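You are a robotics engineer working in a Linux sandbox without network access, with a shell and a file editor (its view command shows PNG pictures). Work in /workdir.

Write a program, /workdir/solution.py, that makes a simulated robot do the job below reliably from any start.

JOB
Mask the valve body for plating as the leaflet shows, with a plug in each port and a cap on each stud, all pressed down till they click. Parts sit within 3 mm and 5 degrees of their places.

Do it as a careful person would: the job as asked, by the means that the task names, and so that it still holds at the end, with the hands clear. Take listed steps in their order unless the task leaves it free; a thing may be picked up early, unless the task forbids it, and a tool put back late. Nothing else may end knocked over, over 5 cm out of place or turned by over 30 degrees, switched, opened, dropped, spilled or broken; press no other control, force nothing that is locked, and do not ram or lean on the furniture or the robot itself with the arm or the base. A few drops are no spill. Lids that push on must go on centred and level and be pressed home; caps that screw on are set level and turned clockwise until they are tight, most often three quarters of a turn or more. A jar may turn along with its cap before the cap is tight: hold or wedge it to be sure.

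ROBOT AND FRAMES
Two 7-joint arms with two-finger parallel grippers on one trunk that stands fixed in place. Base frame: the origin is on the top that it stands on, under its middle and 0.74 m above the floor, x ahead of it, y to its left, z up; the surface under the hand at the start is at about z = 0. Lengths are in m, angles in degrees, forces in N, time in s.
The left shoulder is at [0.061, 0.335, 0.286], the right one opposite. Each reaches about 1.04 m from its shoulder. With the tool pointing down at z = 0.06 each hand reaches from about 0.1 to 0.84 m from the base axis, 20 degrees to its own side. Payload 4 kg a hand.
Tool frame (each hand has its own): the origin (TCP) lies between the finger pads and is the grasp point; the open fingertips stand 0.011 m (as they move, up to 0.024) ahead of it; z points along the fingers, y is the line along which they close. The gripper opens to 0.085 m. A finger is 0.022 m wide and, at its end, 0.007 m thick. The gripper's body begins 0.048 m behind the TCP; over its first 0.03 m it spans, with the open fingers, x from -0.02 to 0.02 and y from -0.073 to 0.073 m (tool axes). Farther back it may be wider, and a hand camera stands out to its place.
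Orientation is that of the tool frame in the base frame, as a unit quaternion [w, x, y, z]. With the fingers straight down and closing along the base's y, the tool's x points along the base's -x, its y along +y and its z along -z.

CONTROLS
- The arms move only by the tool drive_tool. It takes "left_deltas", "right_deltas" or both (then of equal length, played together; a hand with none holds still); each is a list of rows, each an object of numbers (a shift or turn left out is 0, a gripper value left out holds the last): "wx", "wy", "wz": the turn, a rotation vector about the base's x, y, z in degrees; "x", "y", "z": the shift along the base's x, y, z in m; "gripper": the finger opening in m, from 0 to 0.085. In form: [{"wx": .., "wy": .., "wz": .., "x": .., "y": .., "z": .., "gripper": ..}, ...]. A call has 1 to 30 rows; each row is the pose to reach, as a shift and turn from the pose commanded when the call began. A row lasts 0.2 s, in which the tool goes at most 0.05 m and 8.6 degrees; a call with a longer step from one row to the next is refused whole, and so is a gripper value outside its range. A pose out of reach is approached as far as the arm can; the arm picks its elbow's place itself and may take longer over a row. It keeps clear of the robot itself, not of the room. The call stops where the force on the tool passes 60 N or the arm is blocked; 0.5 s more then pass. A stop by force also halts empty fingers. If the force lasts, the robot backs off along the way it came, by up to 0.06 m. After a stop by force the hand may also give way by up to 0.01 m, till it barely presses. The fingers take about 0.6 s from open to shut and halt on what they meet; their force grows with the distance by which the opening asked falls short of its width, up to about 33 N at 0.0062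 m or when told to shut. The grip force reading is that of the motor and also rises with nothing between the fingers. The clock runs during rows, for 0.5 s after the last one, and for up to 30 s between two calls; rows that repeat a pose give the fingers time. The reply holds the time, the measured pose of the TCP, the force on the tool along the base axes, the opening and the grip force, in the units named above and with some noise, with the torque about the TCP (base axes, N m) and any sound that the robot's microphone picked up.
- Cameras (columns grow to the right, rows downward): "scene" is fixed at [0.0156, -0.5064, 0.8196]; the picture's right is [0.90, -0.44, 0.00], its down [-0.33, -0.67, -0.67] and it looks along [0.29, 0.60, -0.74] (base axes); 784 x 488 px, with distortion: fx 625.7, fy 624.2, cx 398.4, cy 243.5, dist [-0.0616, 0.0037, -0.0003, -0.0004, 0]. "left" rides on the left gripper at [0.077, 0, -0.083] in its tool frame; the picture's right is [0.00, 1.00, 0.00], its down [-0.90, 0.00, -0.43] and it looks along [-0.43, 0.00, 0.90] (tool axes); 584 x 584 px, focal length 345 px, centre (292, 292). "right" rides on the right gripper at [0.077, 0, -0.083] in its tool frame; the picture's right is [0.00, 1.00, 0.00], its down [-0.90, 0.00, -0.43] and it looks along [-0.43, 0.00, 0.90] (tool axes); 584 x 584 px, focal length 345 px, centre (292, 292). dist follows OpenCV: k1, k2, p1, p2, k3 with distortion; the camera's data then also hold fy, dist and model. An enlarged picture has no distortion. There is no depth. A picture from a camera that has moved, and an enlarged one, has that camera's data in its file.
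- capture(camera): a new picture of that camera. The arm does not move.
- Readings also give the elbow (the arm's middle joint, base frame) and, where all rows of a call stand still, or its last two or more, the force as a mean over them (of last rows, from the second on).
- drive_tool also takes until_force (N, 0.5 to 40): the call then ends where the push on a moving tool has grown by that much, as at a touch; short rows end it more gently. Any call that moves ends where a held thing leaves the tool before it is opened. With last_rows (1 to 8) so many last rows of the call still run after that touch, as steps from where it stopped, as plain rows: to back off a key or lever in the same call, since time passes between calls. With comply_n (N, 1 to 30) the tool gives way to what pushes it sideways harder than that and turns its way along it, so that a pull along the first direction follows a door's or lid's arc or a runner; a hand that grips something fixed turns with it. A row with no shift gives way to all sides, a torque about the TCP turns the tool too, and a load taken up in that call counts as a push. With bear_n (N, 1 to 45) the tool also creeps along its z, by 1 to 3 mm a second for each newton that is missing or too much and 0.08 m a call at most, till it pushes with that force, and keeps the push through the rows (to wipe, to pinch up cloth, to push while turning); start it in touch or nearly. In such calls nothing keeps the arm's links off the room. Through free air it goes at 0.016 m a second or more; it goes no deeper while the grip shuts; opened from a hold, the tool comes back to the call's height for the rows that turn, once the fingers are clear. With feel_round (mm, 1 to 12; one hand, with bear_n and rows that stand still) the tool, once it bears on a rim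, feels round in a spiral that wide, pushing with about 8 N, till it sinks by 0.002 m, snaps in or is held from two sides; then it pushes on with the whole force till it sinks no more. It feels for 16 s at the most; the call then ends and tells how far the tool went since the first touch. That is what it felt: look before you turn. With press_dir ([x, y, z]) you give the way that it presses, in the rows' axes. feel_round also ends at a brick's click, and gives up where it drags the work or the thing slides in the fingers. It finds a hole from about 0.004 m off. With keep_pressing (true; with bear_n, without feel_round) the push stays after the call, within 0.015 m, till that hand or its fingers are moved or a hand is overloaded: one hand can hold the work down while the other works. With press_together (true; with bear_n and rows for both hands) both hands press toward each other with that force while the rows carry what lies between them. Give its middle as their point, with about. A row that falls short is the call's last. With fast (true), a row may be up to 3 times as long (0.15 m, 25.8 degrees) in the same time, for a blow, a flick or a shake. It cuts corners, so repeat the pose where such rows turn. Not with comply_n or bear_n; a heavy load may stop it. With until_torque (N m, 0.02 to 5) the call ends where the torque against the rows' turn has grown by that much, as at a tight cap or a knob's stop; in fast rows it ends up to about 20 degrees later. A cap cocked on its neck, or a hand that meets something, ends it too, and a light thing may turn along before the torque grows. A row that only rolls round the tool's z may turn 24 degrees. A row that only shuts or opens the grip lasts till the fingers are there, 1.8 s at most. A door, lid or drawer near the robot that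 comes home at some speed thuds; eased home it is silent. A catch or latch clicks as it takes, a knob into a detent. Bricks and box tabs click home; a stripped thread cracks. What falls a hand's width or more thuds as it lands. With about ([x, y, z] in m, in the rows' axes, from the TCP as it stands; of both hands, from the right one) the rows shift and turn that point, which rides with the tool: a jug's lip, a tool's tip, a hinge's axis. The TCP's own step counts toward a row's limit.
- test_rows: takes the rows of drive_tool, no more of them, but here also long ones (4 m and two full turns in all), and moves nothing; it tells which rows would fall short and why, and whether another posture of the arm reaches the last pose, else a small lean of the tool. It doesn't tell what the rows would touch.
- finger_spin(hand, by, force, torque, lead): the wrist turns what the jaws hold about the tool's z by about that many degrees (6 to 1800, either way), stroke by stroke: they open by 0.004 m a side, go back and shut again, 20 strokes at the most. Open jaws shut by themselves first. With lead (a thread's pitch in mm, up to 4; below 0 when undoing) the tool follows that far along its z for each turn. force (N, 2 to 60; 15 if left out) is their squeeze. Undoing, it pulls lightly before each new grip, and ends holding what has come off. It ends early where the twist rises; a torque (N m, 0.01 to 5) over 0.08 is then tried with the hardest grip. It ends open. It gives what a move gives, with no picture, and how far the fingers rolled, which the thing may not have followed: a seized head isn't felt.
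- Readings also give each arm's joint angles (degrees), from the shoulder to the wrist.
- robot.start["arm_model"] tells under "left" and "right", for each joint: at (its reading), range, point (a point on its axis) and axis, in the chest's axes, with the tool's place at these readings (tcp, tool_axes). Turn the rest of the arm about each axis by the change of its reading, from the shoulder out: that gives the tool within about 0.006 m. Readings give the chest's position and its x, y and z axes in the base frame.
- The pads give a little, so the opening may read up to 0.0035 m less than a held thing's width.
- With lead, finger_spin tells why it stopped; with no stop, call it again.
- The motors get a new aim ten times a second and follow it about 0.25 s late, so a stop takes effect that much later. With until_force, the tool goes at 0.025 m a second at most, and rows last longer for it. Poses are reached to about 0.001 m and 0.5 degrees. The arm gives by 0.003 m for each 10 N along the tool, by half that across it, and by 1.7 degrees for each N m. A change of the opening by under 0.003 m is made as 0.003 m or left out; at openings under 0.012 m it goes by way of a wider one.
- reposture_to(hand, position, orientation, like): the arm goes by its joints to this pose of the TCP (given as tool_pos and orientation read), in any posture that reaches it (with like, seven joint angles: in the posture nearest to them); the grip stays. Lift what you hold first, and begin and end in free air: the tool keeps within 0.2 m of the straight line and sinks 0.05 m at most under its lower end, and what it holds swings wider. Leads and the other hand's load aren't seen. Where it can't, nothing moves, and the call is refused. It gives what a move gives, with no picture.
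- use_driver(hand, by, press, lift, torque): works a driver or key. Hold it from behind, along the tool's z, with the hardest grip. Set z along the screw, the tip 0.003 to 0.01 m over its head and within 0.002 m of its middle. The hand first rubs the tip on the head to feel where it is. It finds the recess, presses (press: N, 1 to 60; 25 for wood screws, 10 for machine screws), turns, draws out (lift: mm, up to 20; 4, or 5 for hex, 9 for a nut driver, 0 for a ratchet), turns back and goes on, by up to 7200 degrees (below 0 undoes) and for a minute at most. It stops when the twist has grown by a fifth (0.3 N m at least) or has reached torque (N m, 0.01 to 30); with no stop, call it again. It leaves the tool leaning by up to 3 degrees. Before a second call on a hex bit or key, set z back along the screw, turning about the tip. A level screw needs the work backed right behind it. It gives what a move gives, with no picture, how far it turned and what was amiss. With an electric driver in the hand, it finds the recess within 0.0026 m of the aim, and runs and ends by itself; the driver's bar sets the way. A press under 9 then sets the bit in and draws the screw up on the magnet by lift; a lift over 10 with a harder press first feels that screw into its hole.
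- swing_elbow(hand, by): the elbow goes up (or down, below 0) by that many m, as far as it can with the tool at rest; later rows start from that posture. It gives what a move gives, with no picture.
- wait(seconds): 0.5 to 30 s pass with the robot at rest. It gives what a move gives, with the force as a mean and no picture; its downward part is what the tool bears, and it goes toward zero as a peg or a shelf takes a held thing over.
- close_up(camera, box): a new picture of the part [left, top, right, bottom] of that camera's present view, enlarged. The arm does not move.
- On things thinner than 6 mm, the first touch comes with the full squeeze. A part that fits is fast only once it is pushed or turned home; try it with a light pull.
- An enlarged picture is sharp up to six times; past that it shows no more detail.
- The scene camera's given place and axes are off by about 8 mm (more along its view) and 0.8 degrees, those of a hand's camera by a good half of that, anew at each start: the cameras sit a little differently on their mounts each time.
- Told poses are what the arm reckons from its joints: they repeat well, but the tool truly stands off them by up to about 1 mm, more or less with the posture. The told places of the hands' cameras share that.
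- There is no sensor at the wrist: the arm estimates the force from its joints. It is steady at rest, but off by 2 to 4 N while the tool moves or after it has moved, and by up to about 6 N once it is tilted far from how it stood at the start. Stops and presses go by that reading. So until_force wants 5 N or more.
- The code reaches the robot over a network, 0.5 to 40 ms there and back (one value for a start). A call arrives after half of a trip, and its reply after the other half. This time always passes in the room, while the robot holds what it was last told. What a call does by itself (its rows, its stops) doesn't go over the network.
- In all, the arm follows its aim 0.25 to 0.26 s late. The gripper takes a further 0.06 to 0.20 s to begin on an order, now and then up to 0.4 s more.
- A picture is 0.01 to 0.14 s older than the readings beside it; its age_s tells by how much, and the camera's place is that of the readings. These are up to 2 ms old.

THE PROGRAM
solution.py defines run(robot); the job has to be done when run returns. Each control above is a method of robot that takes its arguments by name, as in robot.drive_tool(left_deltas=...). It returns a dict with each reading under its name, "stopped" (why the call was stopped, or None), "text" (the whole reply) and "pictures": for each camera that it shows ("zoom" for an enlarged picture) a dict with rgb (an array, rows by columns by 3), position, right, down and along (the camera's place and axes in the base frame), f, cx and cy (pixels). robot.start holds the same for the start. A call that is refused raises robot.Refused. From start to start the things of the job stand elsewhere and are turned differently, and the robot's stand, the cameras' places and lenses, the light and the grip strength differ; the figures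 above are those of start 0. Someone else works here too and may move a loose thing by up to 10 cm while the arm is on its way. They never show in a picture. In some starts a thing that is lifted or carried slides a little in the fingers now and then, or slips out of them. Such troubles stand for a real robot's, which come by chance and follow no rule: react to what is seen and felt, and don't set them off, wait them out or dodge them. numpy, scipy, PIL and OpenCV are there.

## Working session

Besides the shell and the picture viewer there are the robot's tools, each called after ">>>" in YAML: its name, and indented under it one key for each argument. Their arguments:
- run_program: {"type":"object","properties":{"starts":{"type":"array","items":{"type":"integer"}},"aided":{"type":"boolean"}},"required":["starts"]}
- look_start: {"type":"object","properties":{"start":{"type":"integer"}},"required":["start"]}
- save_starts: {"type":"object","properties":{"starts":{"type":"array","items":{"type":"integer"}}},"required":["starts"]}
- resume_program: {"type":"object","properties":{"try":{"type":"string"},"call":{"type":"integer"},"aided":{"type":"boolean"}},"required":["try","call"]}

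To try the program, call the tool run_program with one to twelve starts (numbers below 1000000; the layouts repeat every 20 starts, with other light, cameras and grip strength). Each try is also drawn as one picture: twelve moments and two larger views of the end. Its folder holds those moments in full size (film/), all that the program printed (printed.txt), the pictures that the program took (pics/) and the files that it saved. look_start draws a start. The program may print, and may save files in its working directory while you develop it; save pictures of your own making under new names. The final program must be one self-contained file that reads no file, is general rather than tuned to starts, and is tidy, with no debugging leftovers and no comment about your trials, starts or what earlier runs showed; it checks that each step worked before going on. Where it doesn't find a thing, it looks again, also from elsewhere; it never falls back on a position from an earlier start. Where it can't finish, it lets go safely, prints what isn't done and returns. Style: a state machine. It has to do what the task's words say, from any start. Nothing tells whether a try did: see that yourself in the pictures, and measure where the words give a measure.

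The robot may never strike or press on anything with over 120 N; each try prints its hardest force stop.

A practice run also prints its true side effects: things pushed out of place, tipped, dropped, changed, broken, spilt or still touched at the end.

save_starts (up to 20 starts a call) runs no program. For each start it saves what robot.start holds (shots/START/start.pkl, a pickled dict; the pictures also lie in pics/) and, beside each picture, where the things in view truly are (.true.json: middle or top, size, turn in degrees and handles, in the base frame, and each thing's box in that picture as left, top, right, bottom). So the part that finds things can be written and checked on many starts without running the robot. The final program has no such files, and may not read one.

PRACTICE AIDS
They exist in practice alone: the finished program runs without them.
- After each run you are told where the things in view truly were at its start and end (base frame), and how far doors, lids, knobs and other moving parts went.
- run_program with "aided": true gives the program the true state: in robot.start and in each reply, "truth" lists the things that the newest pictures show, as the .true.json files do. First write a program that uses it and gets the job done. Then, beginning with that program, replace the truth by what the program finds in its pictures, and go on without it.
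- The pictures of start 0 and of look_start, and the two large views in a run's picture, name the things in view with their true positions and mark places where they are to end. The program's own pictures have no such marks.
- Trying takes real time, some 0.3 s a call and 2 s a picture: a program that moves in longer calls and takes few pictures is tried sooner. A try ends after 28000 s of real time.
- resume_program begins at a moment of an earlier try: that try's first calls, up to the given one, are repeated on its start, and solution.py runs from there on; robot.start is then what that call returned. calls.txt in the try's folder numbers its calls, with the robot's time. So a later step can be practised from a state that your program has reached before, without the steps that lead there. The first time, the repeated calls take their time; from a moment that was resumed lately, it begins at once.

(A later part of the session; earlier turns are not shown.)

View /workdir/dev/sheet0.png

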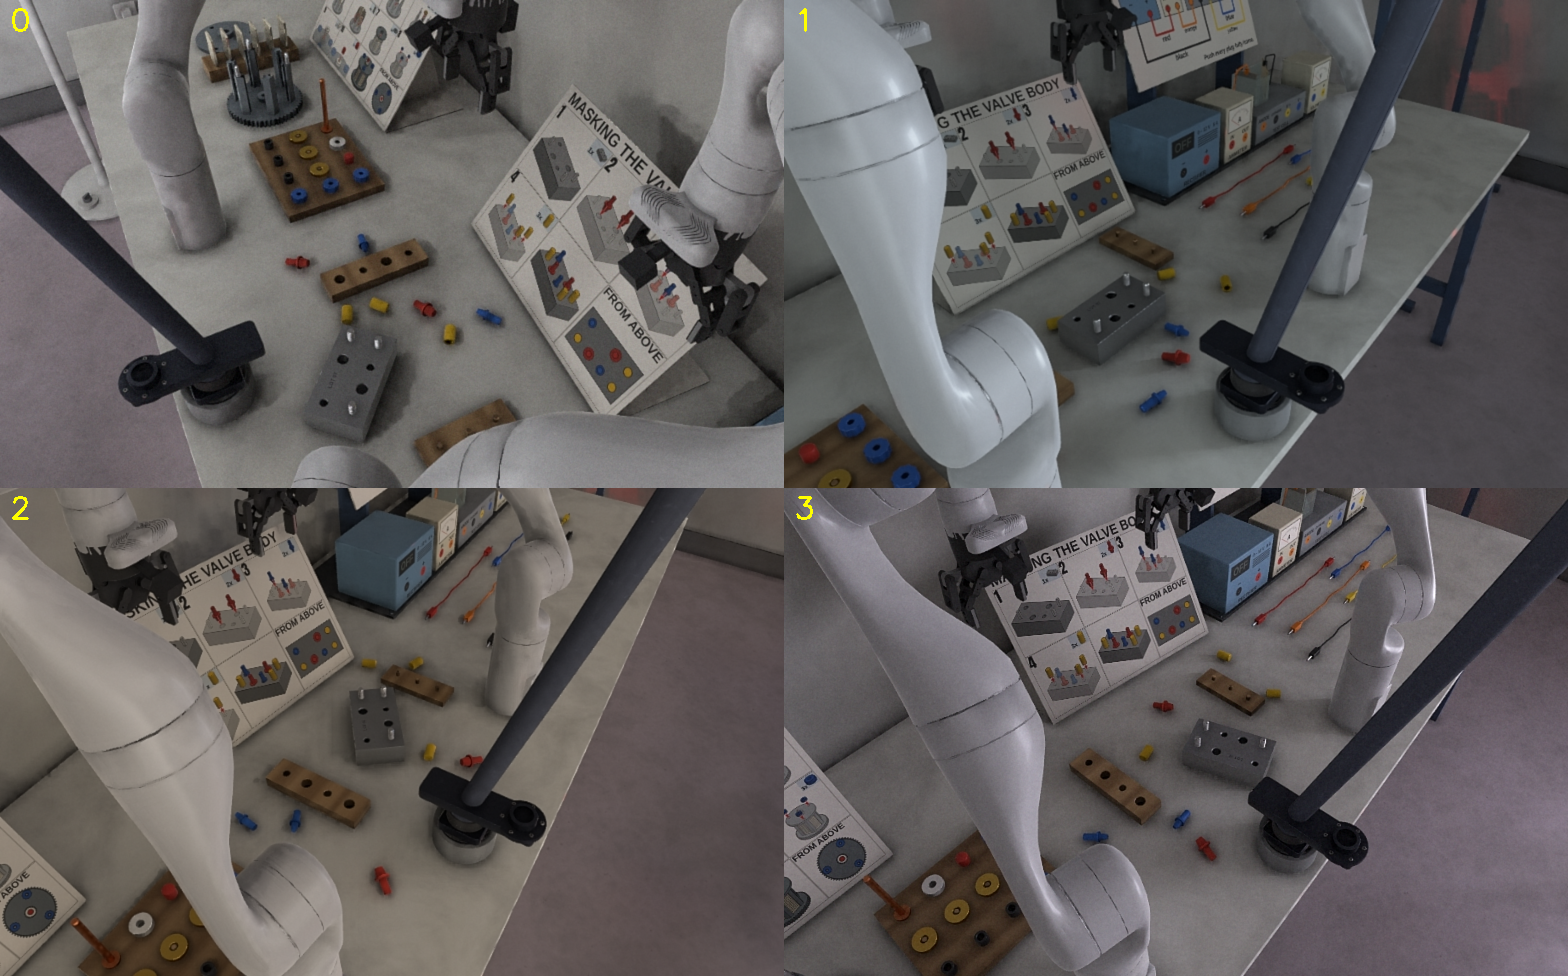

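View /workdir/dev/sheet1.png

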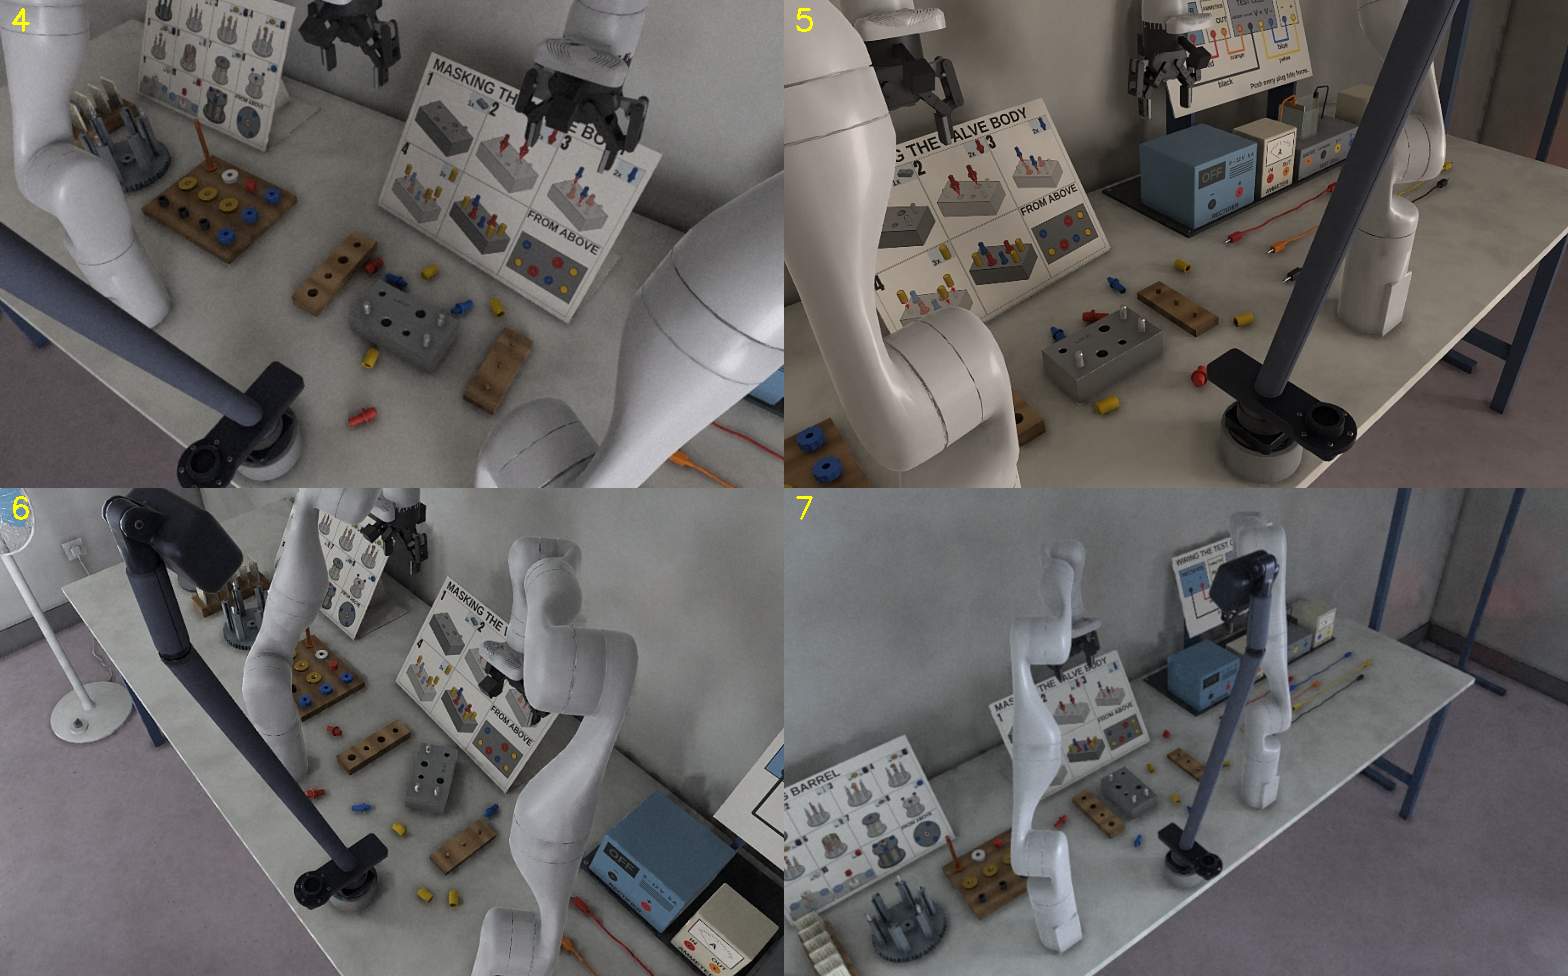

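View /workdir/dev/sheet4.png

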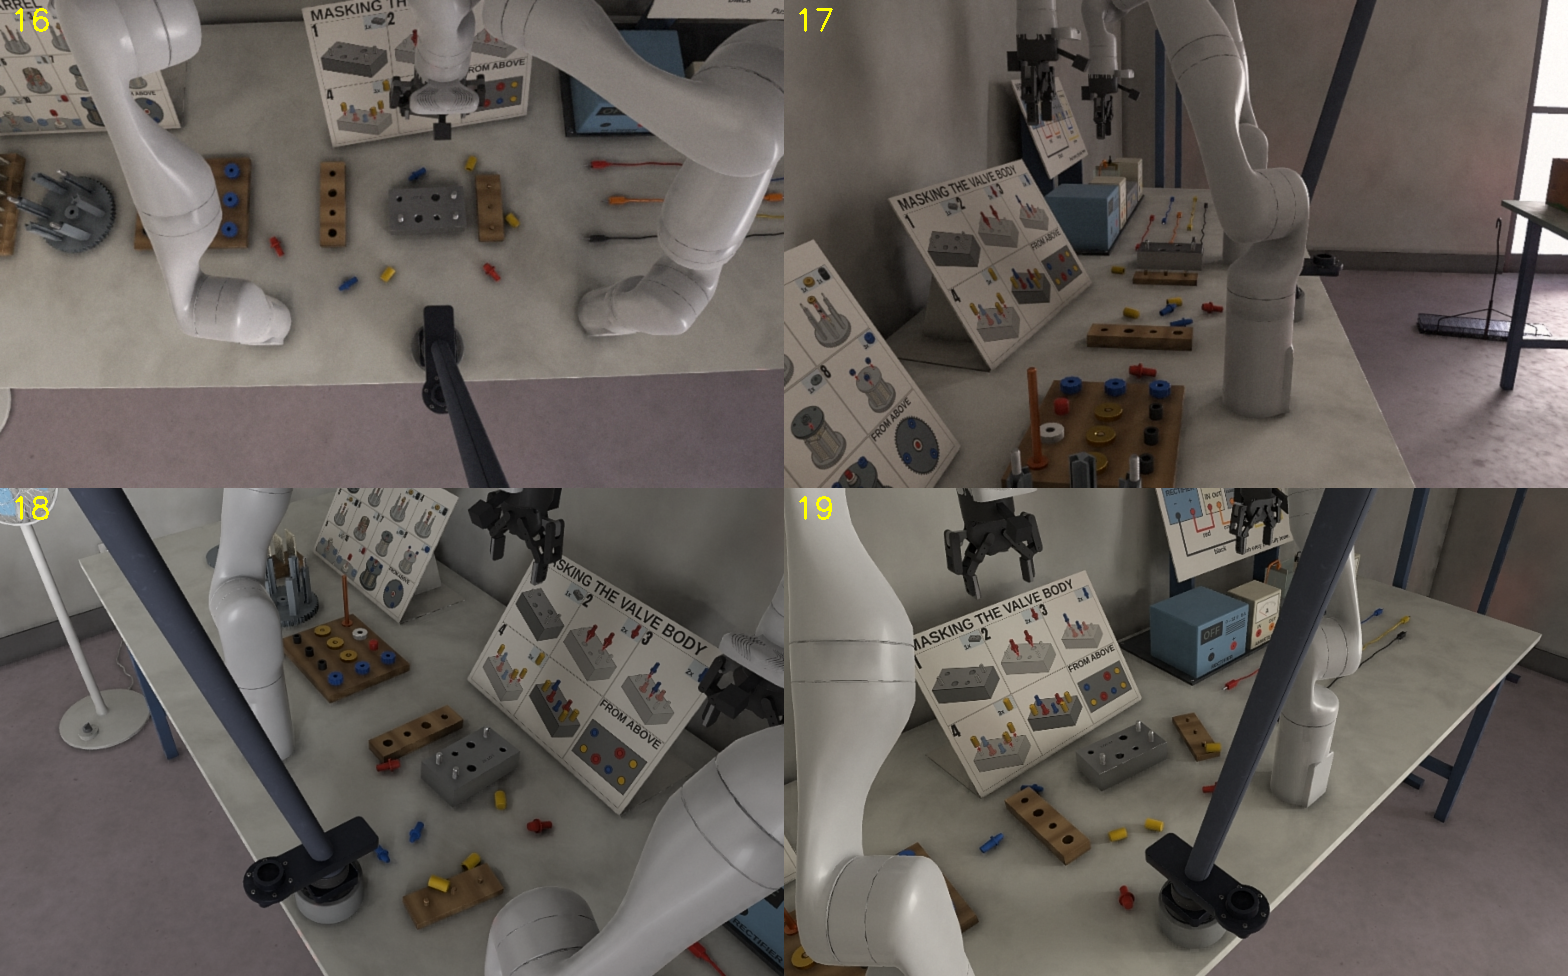

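View /workdir/dev/sheet2.png

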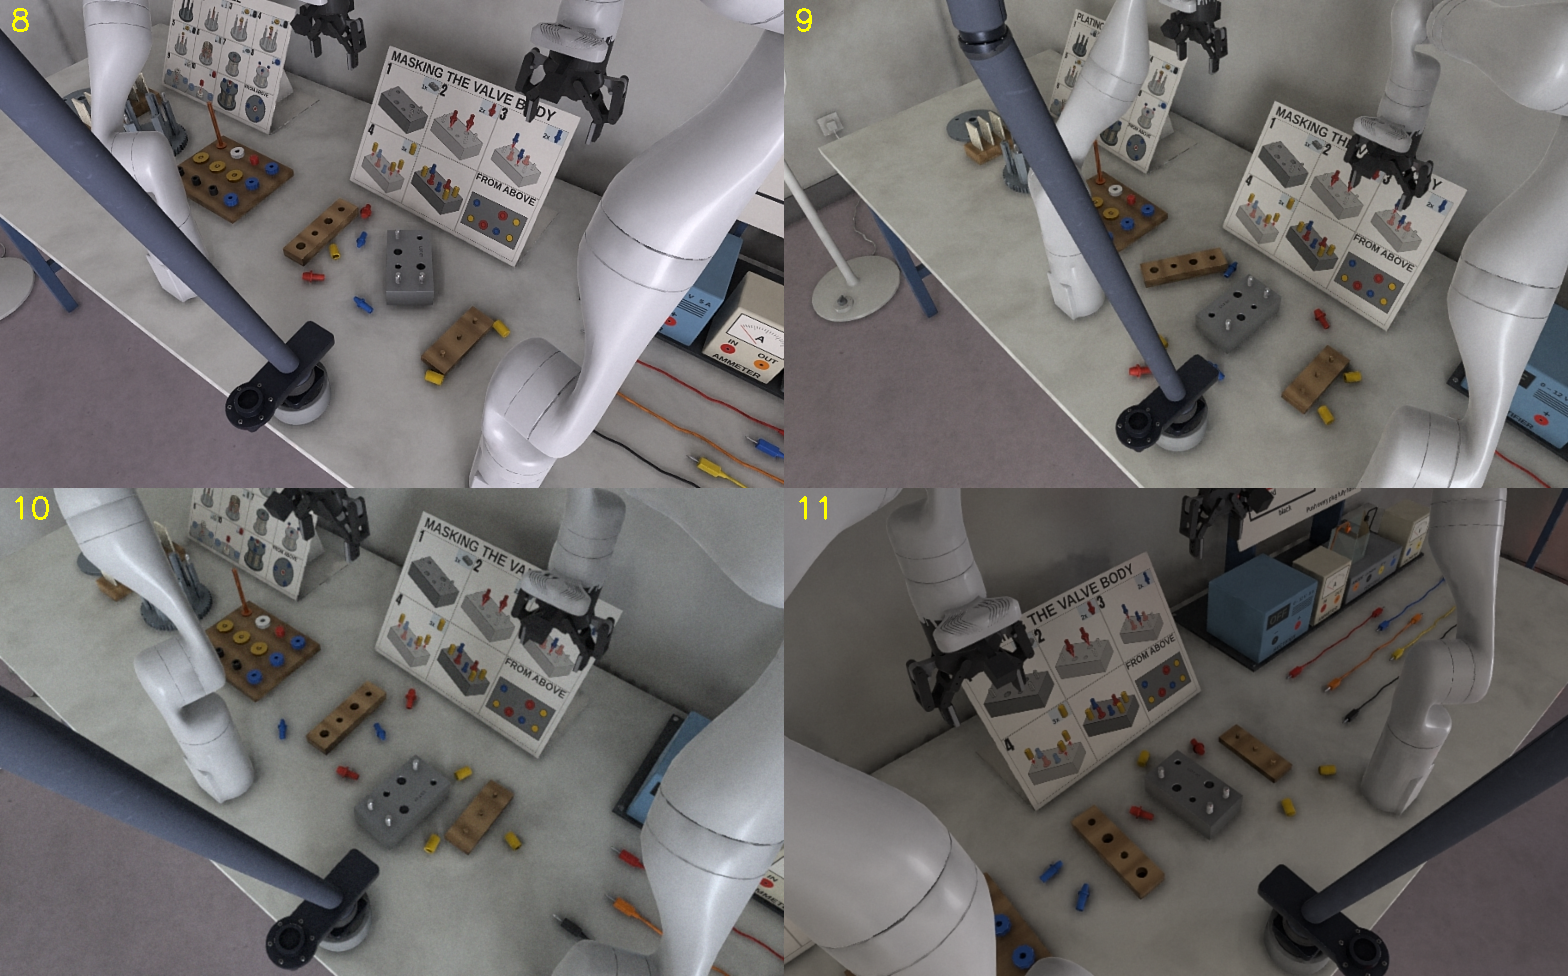

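View /workdir/dev/sheet3.png

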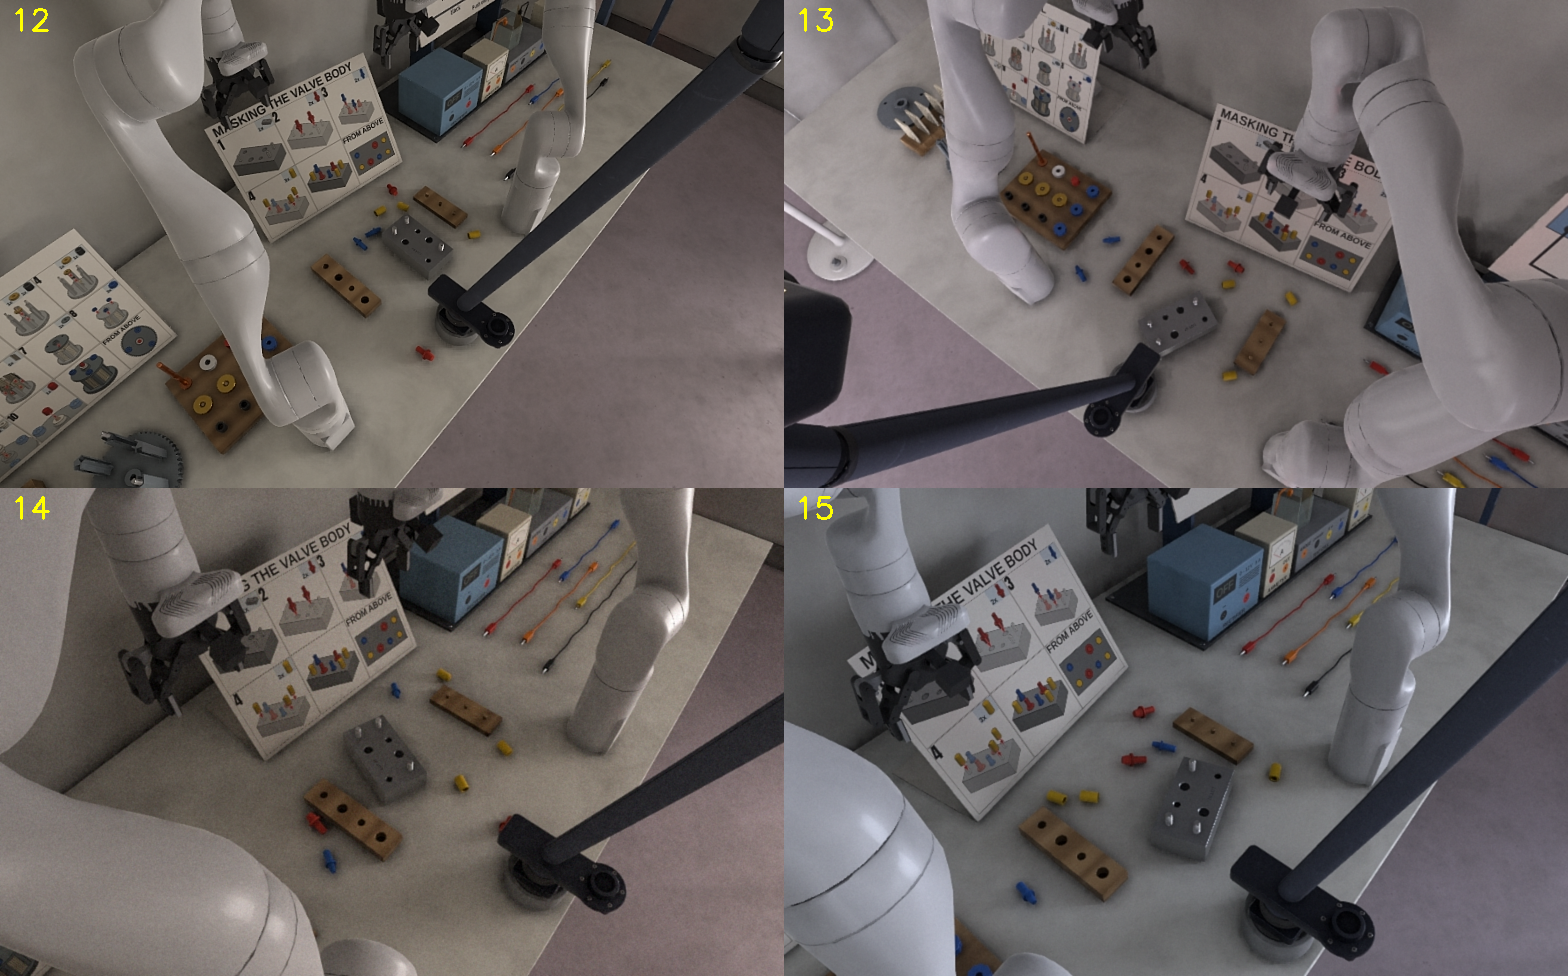

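```bash
cd /workdir; cat > dev/lib0.py <<'E'
import numpy as np, cv2, pickle, json
from scipy.spatial.transform import Rotation as Rot
def q2R(q): return Rot.from_quat([q[1],q[2],q[3],q[0]]).as_matrix()
def R2q(R):
    q=Rot.from_matrix(R).as_quat(); return [float(q[3]),float(q[0]),float(q[1]),float(q[2])]
DOWN=np.diag([-1.,1,-1])
def rot(ax,deg): return Rot.from_rotvec(np.radians(deg)*np.array(ax,float)/np.linalg.norm(ax)).as_matrix()
class Bot:
    def __init__(s,robot):
        s.r=robot; s.last=robot.start; s.n=0
        s.cmd={h:(np.array(s.last[h+'_tool_pos']),q2R(s.last[h+'_orientation'])) for h in('left','right')}
    def pose(s,h): return np.array(s.last[h+'_tool_pos']),q2R(s.last[h+'_orientation'])
    def move(s,h,p,R=None,g=None,step=0.04,astep=8,hold=0,**kw):
        p0,R0=s.cmd[h]
        if R is None: R=R0
        p=np.array(p,float)
        rv=Rot.from_matrix(R@R0.T).as_rotvec(degrees=True)
        n=int(max(1,np.ceil(np.linalg.norm(p-p0)/step),np.ceil(np.linalg.norm(rv)/astep)))
        if n+hold>30:
            s.move(h,(p+p0)/2,Rot.from_rotvec(rv/2,degrees=True).as_matrix()@R0,g,step,astep,**kw)
            return s.move(h,p,R,g,step,astep,hold,**kw)
        rows=[]
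        for i in list(range(1,n+1))+[n]*hold:
            d=(p-p0)*i/n; w=rv*i/n
            row=dict(x=d[0],y=d[1],z=d[2],wx=w[0],wy=w[1],wz=w[2])
            if g is not None: row['gripper']=g
            rows.append({k:float(v) for k,v in row.items()})
        s.last=s.r.drive_tool(**{h+'_deltas':rows},**kw)
        s.cmd[h]=(p,R)
        if s.last['stopped'] or kw:
            s.cmd[h]=s.pose(h)
        return s.last
    def snap(s,cam,name,box=None):
        r=s.r.capture(camera=cam) if box is None else s.r.close_up(camera=cam,box=[int(b) for b in box])
        pic=r['pictures']['zoom' if box is not None else cam]
        cv2.imwrite(f'x_{name}.png',pic['rgb'][:,:,::-1])
        pickle.dump(dict(pic=pic,r={k:v for k,v in r.items() if k!='pictures'}),open(f'x_{name}.pkl','wb'))
        return pic
def proj(pic,P):
    d=np.asarray(P)-pic['position']; z=d@pic['along']
    return np.stack([pic['cx']+pic['f']*(d@pic['right'])/z,pic['cy']+pic['f']*(d@pic['down'])/z],-1)
E
cat dev/lib0.py > solution.py; cat >> solution.py <<'E'
def run(robot):
    b=Bot(robot)
    print(json.dumps(robot.start['truth'],default=str)[:3000])
    b.snap('scene','sc_leaf',[470,80,770,420])
    r=b.move('right',[0.30,-0.095,0.30],rot([0,1,0],-15)@DOWN)
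    print(r['text']); print(r.keys(), r['pictures'].keys())
    p=b.snap('right','leaf')
    b.snap('right','leaf_a',[0,60,300,360])
    b.snap('right','leaf_b',[284,60,584,360])
    # camera straight down
    Rc=rot([0,1,0],25.4)@DOWN
    for name,t in [('valve',[0.173,-0.079,0.045]),('red',[0.331,-0.006,0.01]),('blue',[0.414,-0.065,0.008]),('cap',[0.342,-0.066,0.009]),('board',[0.28,-0.22,0.012]),('holder',[0.295,0.1,0.011])]:
        if name=='holder': b.move('left',[0.4,0.35,0.35])
        R=rot([0,0,1],90)@Rc if name!='valve' else rot([0,0,1],0)@Rc
        cam=np.array(t)+[0,0,0.22]
        pos=cam-R@np.array([0.077,0,-0.083])
        r=b.move('right',pos,R,hold=1)
        print(name,r['text'])
        p=b.snap('right',name)
        u=proj(p,t); w=140 if name in('valve','board','holder') else 49
        b.snap('right',name+'_z',[u[0]-w,u[1]-w,u[0]+w,u[1]+w])
    print(json.dumps(b.last['truth'],default=str)[:3000])
E
```

```text
(no output)
```

>>> run_program:
  starts: [0]
  aided: true

```text
start 0: the program crashed; ended at 10 s after 20 calls; force stops 0; side effects: none; picture: runs/002_start0/film.png
truly, at the start (base frame, m): valve body middle [0.173, -0.079, 0.032], turned 45.0 degrees; large masking plug middle [0.331, -0.006, 0.01], turned 162.0 degrees; large masking plug middle [0.186, 0.174, 0.01], turned 136.0 degrees; small masking plug middle [0.304, 0.165, 0.008], turned 20.0 degrees; small masking plug middle [0.414, -0.065, 0.008], turned 3.0 degrees; masking cap middle [0.217, 0.039, 0.009], turned 64.0 degrees; masking cap middle [0.342, -0.066, 0.009], turned 144.0 degrees; masking cap middle [0.271, 0.032, 0.009], turned 127.0 degrees; masking leaflet middle [0.573, -0.095, 0.133], turned -96.0 degrees; cap board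 middle [0.28, -0.22, 0.012], turned -90.0 degrees; red plug middle [0.37, -0.453, 0.007], turned 90.0 degrees; plug holder middle [0.295, 0.1, 0.011], turned -90.0 degrees; thumb nut middle [0.367, 0.306, 0.026], turned -90.0 degrees; thumb nut middle [0.305, 0.306, 0.026], turned -90.0 degrees; orange plug middle [0.29, -0.483, 0.007], turned 90.0 degrees; rod cap middle [0.367, 0.362, 0.028], turned -90.0 degrees
truly, at the end (base frame, m): valve body middle [0.173, -0.079, 0.032], turned 45.0 degrees; large masking plug middle [0.331, -0.006, 0.01], turned 162.0 degrees; large masking plug middle [0.186, 0.174, 0.01], turned 136.0 degrees; small masking plug middle [0.304, 0.165, 0.008], turned 20.0 degrees; small masking plug middle [0.414, -0.065, 0.008], turned 3.0 degrees; masking cap middle [0.217, 0.039, 0.009], turned 64.0 degrees; masking cap middle [0.342, -0.066, 0.009], turned 144.0 degrees; masking cap middle [0.271, 0.032, 0.009], turned 127.0 degrees; cap board middle [0.28, -0.22, 0.012], turned -90.0 degrees; masking leaflet middle [0.573, -0.095, 0.133], turned -96.0 degrees; plug holder middle [0.295, 0.1, 0.011], turned -90.0 degrees; thumb nut middle [0.367, 0.306, 0.026], turned -90.0 degrees; thumb nut middle [0.305, 0.306, 0.026], turned -90.0 degrees; rod cap middle [0.367, 0.362, 0.028], turned -90.0 degrees; thumb nut middle [0.243, 0.306, 0.026], turned -90.0 degrees; contact disc middle [0.305, 0.362, 0.022], turned -90.0 degrees
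[[1.0, 0.0, 0.0], [0.0, 1.0, 0.0], [0.0, 0.0, 1.0]]
cap t: 8.2
left_tool_pos: [0.4477, 0.1045, 0.3184]
left_orientation: [0.0, 0.0, 1.0, 0.0]
left_force: [0.0, 0.0, 0.0]
left_torque: [0.03, 0.0, -0.01]
left_gripper_width: 0.0851
left_grasp_force: 0.0
left_joint angles: [12.7, 21.4, -25.7, 80.1, 9.2, 80.6, 141.6]
left_elbow: [0.2089, 0.303, 0.678]
right_tool_pos: [0.2048, -0.0436, 0.1425]
right_orientation: [-0.205, -0.332, 0.918, -0.076]
right_force: [-0.5, -0.1, 3.2]
right_torque: [0.05, -0.27, 0.08]
right_gripper_width: 0.0851
right_grasp_force: 0.0
right_joint angles: [17.0, 54.4, -70.8, 101.3, 32.8, 80.1, 121.1]
right_elbow: [0.3868, -0.2401, 0.536]
right joints allow a turn about the tool's z of: [360.0, -90.0]
chest position: [0.0, 0.0001, 0.2857]
chest axes: [[1.0, 0.0, 0.0], [0.0, 1.0, 0.0], [0.0, 0.0, 1.0]]
board t: 10.0
left_tool_pos: [0.4477, 0.1044, 0.3186]
left_orientation: [0.0, 0.0, 1.0, 0.0]
left_force: [0.0, 0.0, 0.0]
left_torque: [0.03, 0.0, -0.01]
left_gripper_width: 0.0851
left_grasp_force: 0.0
left_joint angles: [12.7, 21.4, -25.7, 80.1, 9.2, 80.6, 141.6]
left_elbow: [0.2089, 0.303, 0.679]
right_tool_pos: [0.1423, -0.1972, 0.1446]
right_orientation: [-0.206, -0.331, 0.918, -0.075]
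right_force: [-0.6, -0.7, 1.7]
right_torque: [0.08, -0.1, 0.13]
right_gripper_width: 0.0851
right_grasp_force: 0.0
right_joint angles: [-3.3, 44.8, -81.4, 130.0, 29.6, 67.8, 119.2]
right_elbow: [0.3508, -0.358, 0.5889]
right joints allow a turn about the tool's z of: [360.0, -120.0]
chest position: [0.0, 0.0001, 0.2857]
chest axes: [[1.0, -0.0001, 0.0], [0.0001, 1.0, 0.0], [0.0, 0.0, 1.0]]
Traceback (most recent call last):
  File "solution.py", line 62, in run
    b.snap('right',name+'_z',[u[0]-w,u[1]-w,u[0]+w,u[1]+w])
    ~~~~~~^^^^^^^^^^^^^^^^^^^^^^^^^^^^^^^^^^^^^^^^^^^^^^^^^
  File "solution.py", line 34, in snap
    r=s.r.capture(camera=cam) if box is None else s.r.close_up(camera=cam,box=[int(b) for b in box])
                                                  ~~~~~~~~~~~~^^^^^^^^^^^^^^^^^^^^^^^^^^^^^^^^^^^^^^
Refused: -1 is not a number from 0 to 584
```

```bash
cd /workdir; ls -R runs | head -80; head -c 7000 runs/002_start0/printed.txt; cat runs/002_start0/calls.txt; ls
```

```text
runs:
002_start0

runs/002_start0:
calls.txt
film
film.png
pics
printed.txt
solution.py
x_blue.pkl
x_blue.png
x_blue_z.pkl
x_blue_z.png
x_board.pkl
x_board.png
x_cap.pkl
x_cap.png
x_cap_z.pkl
x_cap_z.png
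x_leaf.pkl
x_leaf.png
x_leaf_a.pkl
x_leaf_a.png
x_leaf_b.pkl
x_leaf_b.png
x_red.pkl
x_red.png
x_red_z.pkl
x_red_z.png
x_sc_leaf.pkl
x_sc_leaf.png
x_valve.pkl
x_valve.png
x_valve_z.pkl
x_valve_z.png

runs/002_start0/film:
00_0s.png
01_0s.png
02_0s.png
03_6s.png
04_6s.png
05_6s.png
06_6s.png
07_6s.png
08_6s.png
09_10s.png
10_10s.png
11_10s.png

runs/002_start0/pics:
000_left.json
000_left.png
000_right.json
000_right.png
000_scene.json
000_scene.png
001_zoom.json
001_zoom.png
003_right.json
003_right.png
004_zoom.json
004_zoom.png
005_zoom.json
005_zoom.png
007_right.json
007_right.png
008_zoom.json
008_zoom.png
011_right.json
011_right.png
012_zoom.json
012_zoom.png
014_right.json
014_right.png
015_zoom.json
015_zoom.png
017_right.json
017_right.png
[{"name": "valve body", "centre": [0.173, -0.079, 0.032], "size": [0.15, 0.084, 0.064], "yaw": 45.0, "tilt": 0, "foot_top_z": [0.0, 0.064]}, {"name": "large masking plug", "centre": [0.331, -0.006, 0.01], "size": [0.023, 0.023, 0.041], "yaw": 162.0, "tilt": 104, "foot_top_z": [-0.008, 0.029]}, {"name": "large masking plug", "centre": [0.186, 0.174, 0.01], "size": [0.023, 0.023, 0.041], "yaw": 136.0, "tilt": 104, "foot_top_z": [-0.006, 0.026]}, {"name": "small masking plug", "centre": [0.304, 0.165, 0.008], "size": [0.018, 0.018, 0.041], "yaw": 20.0, "tilt": 97, "foot_top_z": [-0.005, 0.022]}, {"name": "small masking plug", "centre": [0.414, -0.065, 0.008], "size": [0.018, 0.018, 0.041], "yaw": 3.0, "tilt": 97, "foot_top_z": [-0.005, 0.022]}, {"name": "masking cap", "centre": [0.217, 0.039, 0.009], "size": [0.017, 0.017, 0.028], "yaw": 64.0, "tilt": 90, "foot_top_z": [0.0, 0.017]}, {"name": "masking cap", "centre": [0.342, -0.066, 0.009], "size": [0.017, 0.017, 0.028], "yaw": 144.0, "tilt": 90, "foot_top_z": [0.0, 0.018]}, {"name":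 "masking cap", "centre": [0.271, 0.032, 0.009], "size": [0.017, 0.017, 0.028], "yaw": 127.0, "tilt": 90, "foot_top_z": [0.0, 0.017]}, {"name": "masking leaflet", "centre": [0.573, -0.095, 0.133], "size": [0.42, 0.193, 0.265], "yaw": -96.0, "tilt": 0, "foot_top_z": [0.0, 0.265]}, {"name": "cap board", "centre": [0.28, -0.22, 0.012], "size": [0.05, 0.14, 0.024], "yaw": -90.0, "tilt": 0, "foot_top_z": [0.0, 0.024]}, {"name": "red plug", "centre": [0.37, -0.453, 0.007], "size": [0.013, 0.013, 0.058], "yaw": 90.0, "tilt": 90, "foot_top_z": [0.0, 0.013]}, {"name": "plug holder", "centre": [0.295, 0.1, 0.011], "size": [0.05, 0.176, 0.022], "yaw": -90.0, "tilt": 0, "foot_top_z": [0.0, 0.022]}, {"name": "thumb nut", "centre": [0.367, 0.306, 0.026], "size": [0.03, 0.03, 0.016], "yaw": -90.0, "tilt": 0, "foot_top_z": [0.018, 0.034]}, {"name": "thumb nut", "centre": [0.305, 0.306, 0.026], "size": [0.03, 0.03, 0.016], "yaw": -90.0, "tilt": 0, "foot_top_z": [0.018, 0.034]}, {"name": "orange plug", "centre": [0.29, -0.483, 0.007], "size": [0.013, 0.013, 0.058], "yaw": 90.0, "tilt": 90, "foot_top_z": [0.0, 0.013]}, {"name": "rod cap", "centre": [0.367, 0.362, 0.028], "size": [0.019, 0.019, 0.016], "yaw": -90.0, "tilt": 0, "foot_top_z": [0.02, 0.036]}]
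t: 2.2
left_tool_pos: [0.4477, 0.1045, 0.3183]
left_orientation: [0.0, 0.0, 1.0, 0.0]
left_force: [0.0, -0.1, 0.0]
left_torque: [0.03, 0.0, -0.02]
left_gripper_width: 0.0851
left_grasp_force: 0.1
left_joint angles: [12.7, 21.5, -25.7, 80.1, 9.2, 80.6, 141.6]
left_elbow: [0.2089, 0.302, 0.678]
right_tool_pos: [0.2999, -0.0945, 0.3004]
right_orientation: [0.132, 0.003, 0.991, 0.0]
right_force: [-1.0, -1.4, -0.4]
right_torque: [0.22, -0.08, 0.19]
right_gripper_width: 0.0851
right_grasp_force: 0.0
right_joint angles: [-27.3, 11.6, -93.5, 109.9, 27.9, 66.9, 103.8]
right_elbow: [0.124, -0.3771, 0.6991]
right joints allow a turn about the tool's z of: [350.0, -120.0]
chest position: [0.0, 0.0001, 0.2857]
chest axes: [[1.0, 0.0, 0.0], [0.0, 1.0, 0.0], [0.0, 0.0, 1.0]]
dict_keys(['stopped', 'text', 't', 'left_tool_pos', 'left_orientation', 'left_force', 'left_torque', 'left_gripper_width', 'left_grasp_force', 'left_joint angles', 'left_elbow', 'right_tool_pos', 'right_orientation', 'right_force', 'right_torque', 'right_gripper_width', 'right_grasp_force', 'right_joint angles', 'right_elbow', "right joints allow a turn about the tool's z of", 'chest position', 'chest axes', 'truth', 'pictures']) dict_keys([])
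valve t: 4.2
left_tool_pos: [0.4478, 0.1046, 0.3185]
left_orientation: [0.0, 0.0, 1.0, 0.0]
left_force: [-0.1, 0.0, 0.0]
left_torque: [-0.01, -0.01, -0.01]
left_gripper_width: 0.0851
left_grasp_force: 0.1
left_joint angles: [12.7, 21.4, -25.7, 80.1, 9.2, 80.6, 141.6]
left_elbow: [0.2091, 0.3032, 0.6791]
right_tool_pos: [0.207, -0.0788, 0.1566]
right_orientation: [-0.221, -0.001, 0.975, 0.0]
right_force: [0.3, -2.7, 0.0]
right_torque: [0.2, 0.01, -0.05]
right_gripper_width: 0.0851
right_grasp_force: 0.1
right_joint angles: [-2.9, 45.2, -71.0, 113.5, 21.5, 62.9, 102.2]
right_elbow: [0.3539, -0.3548, 0.5859]
right joints allow a turn about the tool's z of: [360.0, -130.0]
chest position: [0.0, 0.0001, 0.2857]
chest axes: [[1.0, 0.0, 0.0], [0.0, 1.0, 0.0], [0.0, 0.0, 1.0]]
red t: 6.1
left_tool_pos: [0.4477, 0.1045, 0.3184]
left_orientation: [0.0, 0.0, 1.0, 0.0]
left_force: [0.0, -0.1, 0.0]
left_torque: [0.01, 0.0, -0.01]
left_gripper_width: 0.0851
left_grasp_force: 0.0
left_joint angles: [12.7, 21.5, -25.7, 80.1, 9.2, 80.6, 141.6]
left_elbow: [0.2091, 0.3029, 0.678]
right_tool_pos: [0.2621, -0.0321, 0.141]
right_orientation: [-0.207, -0.331, 0.918, -0.075]
right_force: [-0.6, -2.1, 1.4]
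right_torque: [0.25, -0.21, -0.06]
right_gripper_width: 0.0851
right_grasp_force: 0.0
right_joint angles: [15.7, 57.5, -69.2, 92.5, 35.4, 86.1, 127.4]
right_elbow: [0.4011, -0.2439, 0.5169]
right hand out of reach, approached as far as the arm can: row 6 (row 6: the arm would meet the other arm; short by 0.01 m and 5.0 degrees)
right joints allow a turn about the tool's z of: [20.0, -10.0]
chest position: [0.0, 0.0001, 0.2857]
chest axes: [[1.0, 0.0, 0.0], [0.0, 1.0, 0.0], [0.0, 0.0, 1.0]]
blue t: 6.9
left_tool_pos: [0.4477, 0.1046, 0.3185]
left_orientation: [0.0, 0.0, 1.0, 0.0]
left_force: [-0.1, -0.1, 0.0]
left_torque: [0.02, -0.01, -0.01]
left_gripper_width: 0.0851
left_grasp_force: 0.0
left_joint angles: [12.7, 21.4, -25.7, 80.1, 9.2, 80.6, 141.6]
left_elbow: [0.2091, 0.3028, 0.679]
right_tool_pos: [0.2769, -0.0429, 0.1411]
right_orientation: [-0.206, -0.331, 0.918, -0.075]
right_force: [-0.7, -0.4, 3.0]
right_torque: [0.1, -0.19, 0.14]
right_gripper_width: 0.0851
right_grasp_force: 0.1
right_joint angles: [13.7, 57.6, -69.2, 92.3, 36.0, 87.0, 129.5]
right_elbow: [0.4039, -0.256, 0.5168]
right hand out of reach, approached as far as the arm can: row 1 (row 1: the arm would meet the other arm; short by 0.016 m and 0.0 degrees)
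right joints allow a turn about the tool's z of: [0.0, -60.0]
chest position: [0.0, 0.0001, 0.2857]
chest axes: [[1.0, 0.0, 0.0], [0.0, 1.0, 0.0], [0.0, 0.0, 1.0]]
cap t: 8.2
left_tool_pos: [0.4477, 0.1045, 0.3184]
left_orientation: [0.0, 0.0, 1.0, 0.0]
left_force: [0.0, 0.0, 0.0]
left_torque: [0.03, 0.0, -0.01]
left_gripper_width: 0.0851
left_grasp_force: 0.0
left_joint angles: [12.7, 21.4, -25.7, 80.1, 9.2, 80.6, 141.6]
left_elbow: [0.2089, 0.303, 0.678]
right_tool_pos: [0.2048, -0.0436, 0.1425]
right_orientation: [-0.205, -0.332, 0.918, -0.076]
right_force: [-0.5, -0.1, 3.2]
right_torque: [0.05, -0.27, 0.08]
right_gripper_width: 0.0851
right_grasp_force: 0.0
right_joint angles: [17.0, 54.4, -70.8, 101.3, 32.8, 80.1, 121.1]
right_elbow: [0.3868, -0.2401, 0.536]
right joints allow a turn about the tool's z of: [360.0, -90.0]
chest position: [0.0, 0.0001, 0.2857]
chest axes: [[1.0, 0.0, 0.0], [0.0, 1.0, 0.0], [0.0, 0.0, 1.0]]
board t: 10.0
left_tool_pos: [0.4477, 0.1044, 0.3186]
left_orientation: [0.0, 0.0, 1.01 0.1 s close_up
2 2.2 s drive_tool
3 2.2 s capture
4 2.2 s close_up
5 2.3 s close_up
6 4.2 s drive_tool
7 4.3 s capture
8 4.3 s close_up
9 6.1 s drive_tool
10 6.1 s capture
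11 6.2 s close_up
12 6.9 s drive_tool
13 6.9 s capture
14 7.0 s close_up
15 8.2 s drive_tool
16 8.2 s capture
17 8.2 s close_up
18 10.0 s drive_tool
19 10.0 s capture
dev
pics
runs
shots
solution.py
start0
```

View /workdir/runs/002_start0/film.png

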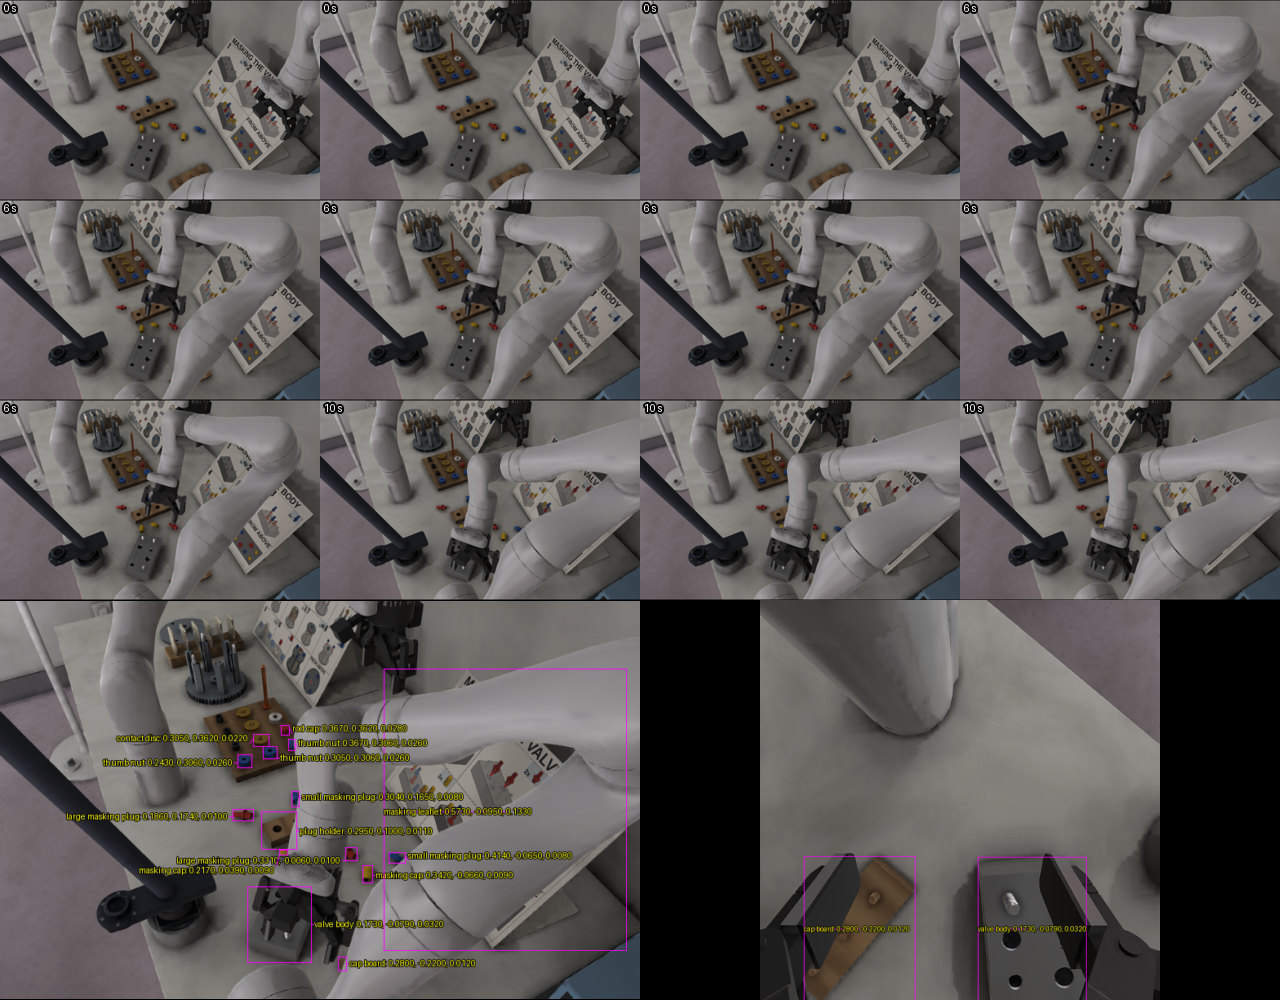

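```bash
cd /workdir/runs/002_start0; python3 -c "
import cv2,numpy as np
for n in ['sc_leaf','leaf','leaf_a','leaf_b','valve','valve_z','red_z','blue_z','cap_z']: print(n,cv2.imread(f'x_{n}.png').shape)
L=lambda n:cv2.resize(cv2.imread(f'x_{n}.png'),(584,584))
cv2.imwrite('/workdir/dev/a.png',np.vstack([np.hstack([cv2.rotate(L(n),cv2.ROTATE_180) for n in ['leaf','leaf_b','leaf_a']]),np.hstack([L(n) for n in ['sc_leaf','valve','valve_z']])]))
cv2.imwrite('/workdir/dev/b.png',np.hstack([L(n) for n in ['red_z','blue_z','cap_z']]))
"; cat pics/004_zoom.json
```

```text
sc_leaf (488, 784, 3)
leaf (584, 584, 3)
leaf_a (584, 584, 3)
leaf_b (584, 584, 3)
valve (584, 584, 3)
valve_z (584, 584, 3)
red_z (584, 584, 3)
blue_z (584, 584, 3)
cap_z (584, 584, 3)
{"position": [0.2036, -0.0933, 0.3593], "right": [0.0043, 1.0, -0.0], "down": [0.7596, -0.0033, 0.6504], "along": [0.6504, -0.0028, -0.7596], "f": 672.0, "cx": 568.4, "cy": 451.6, "age_s": 0.015}
```

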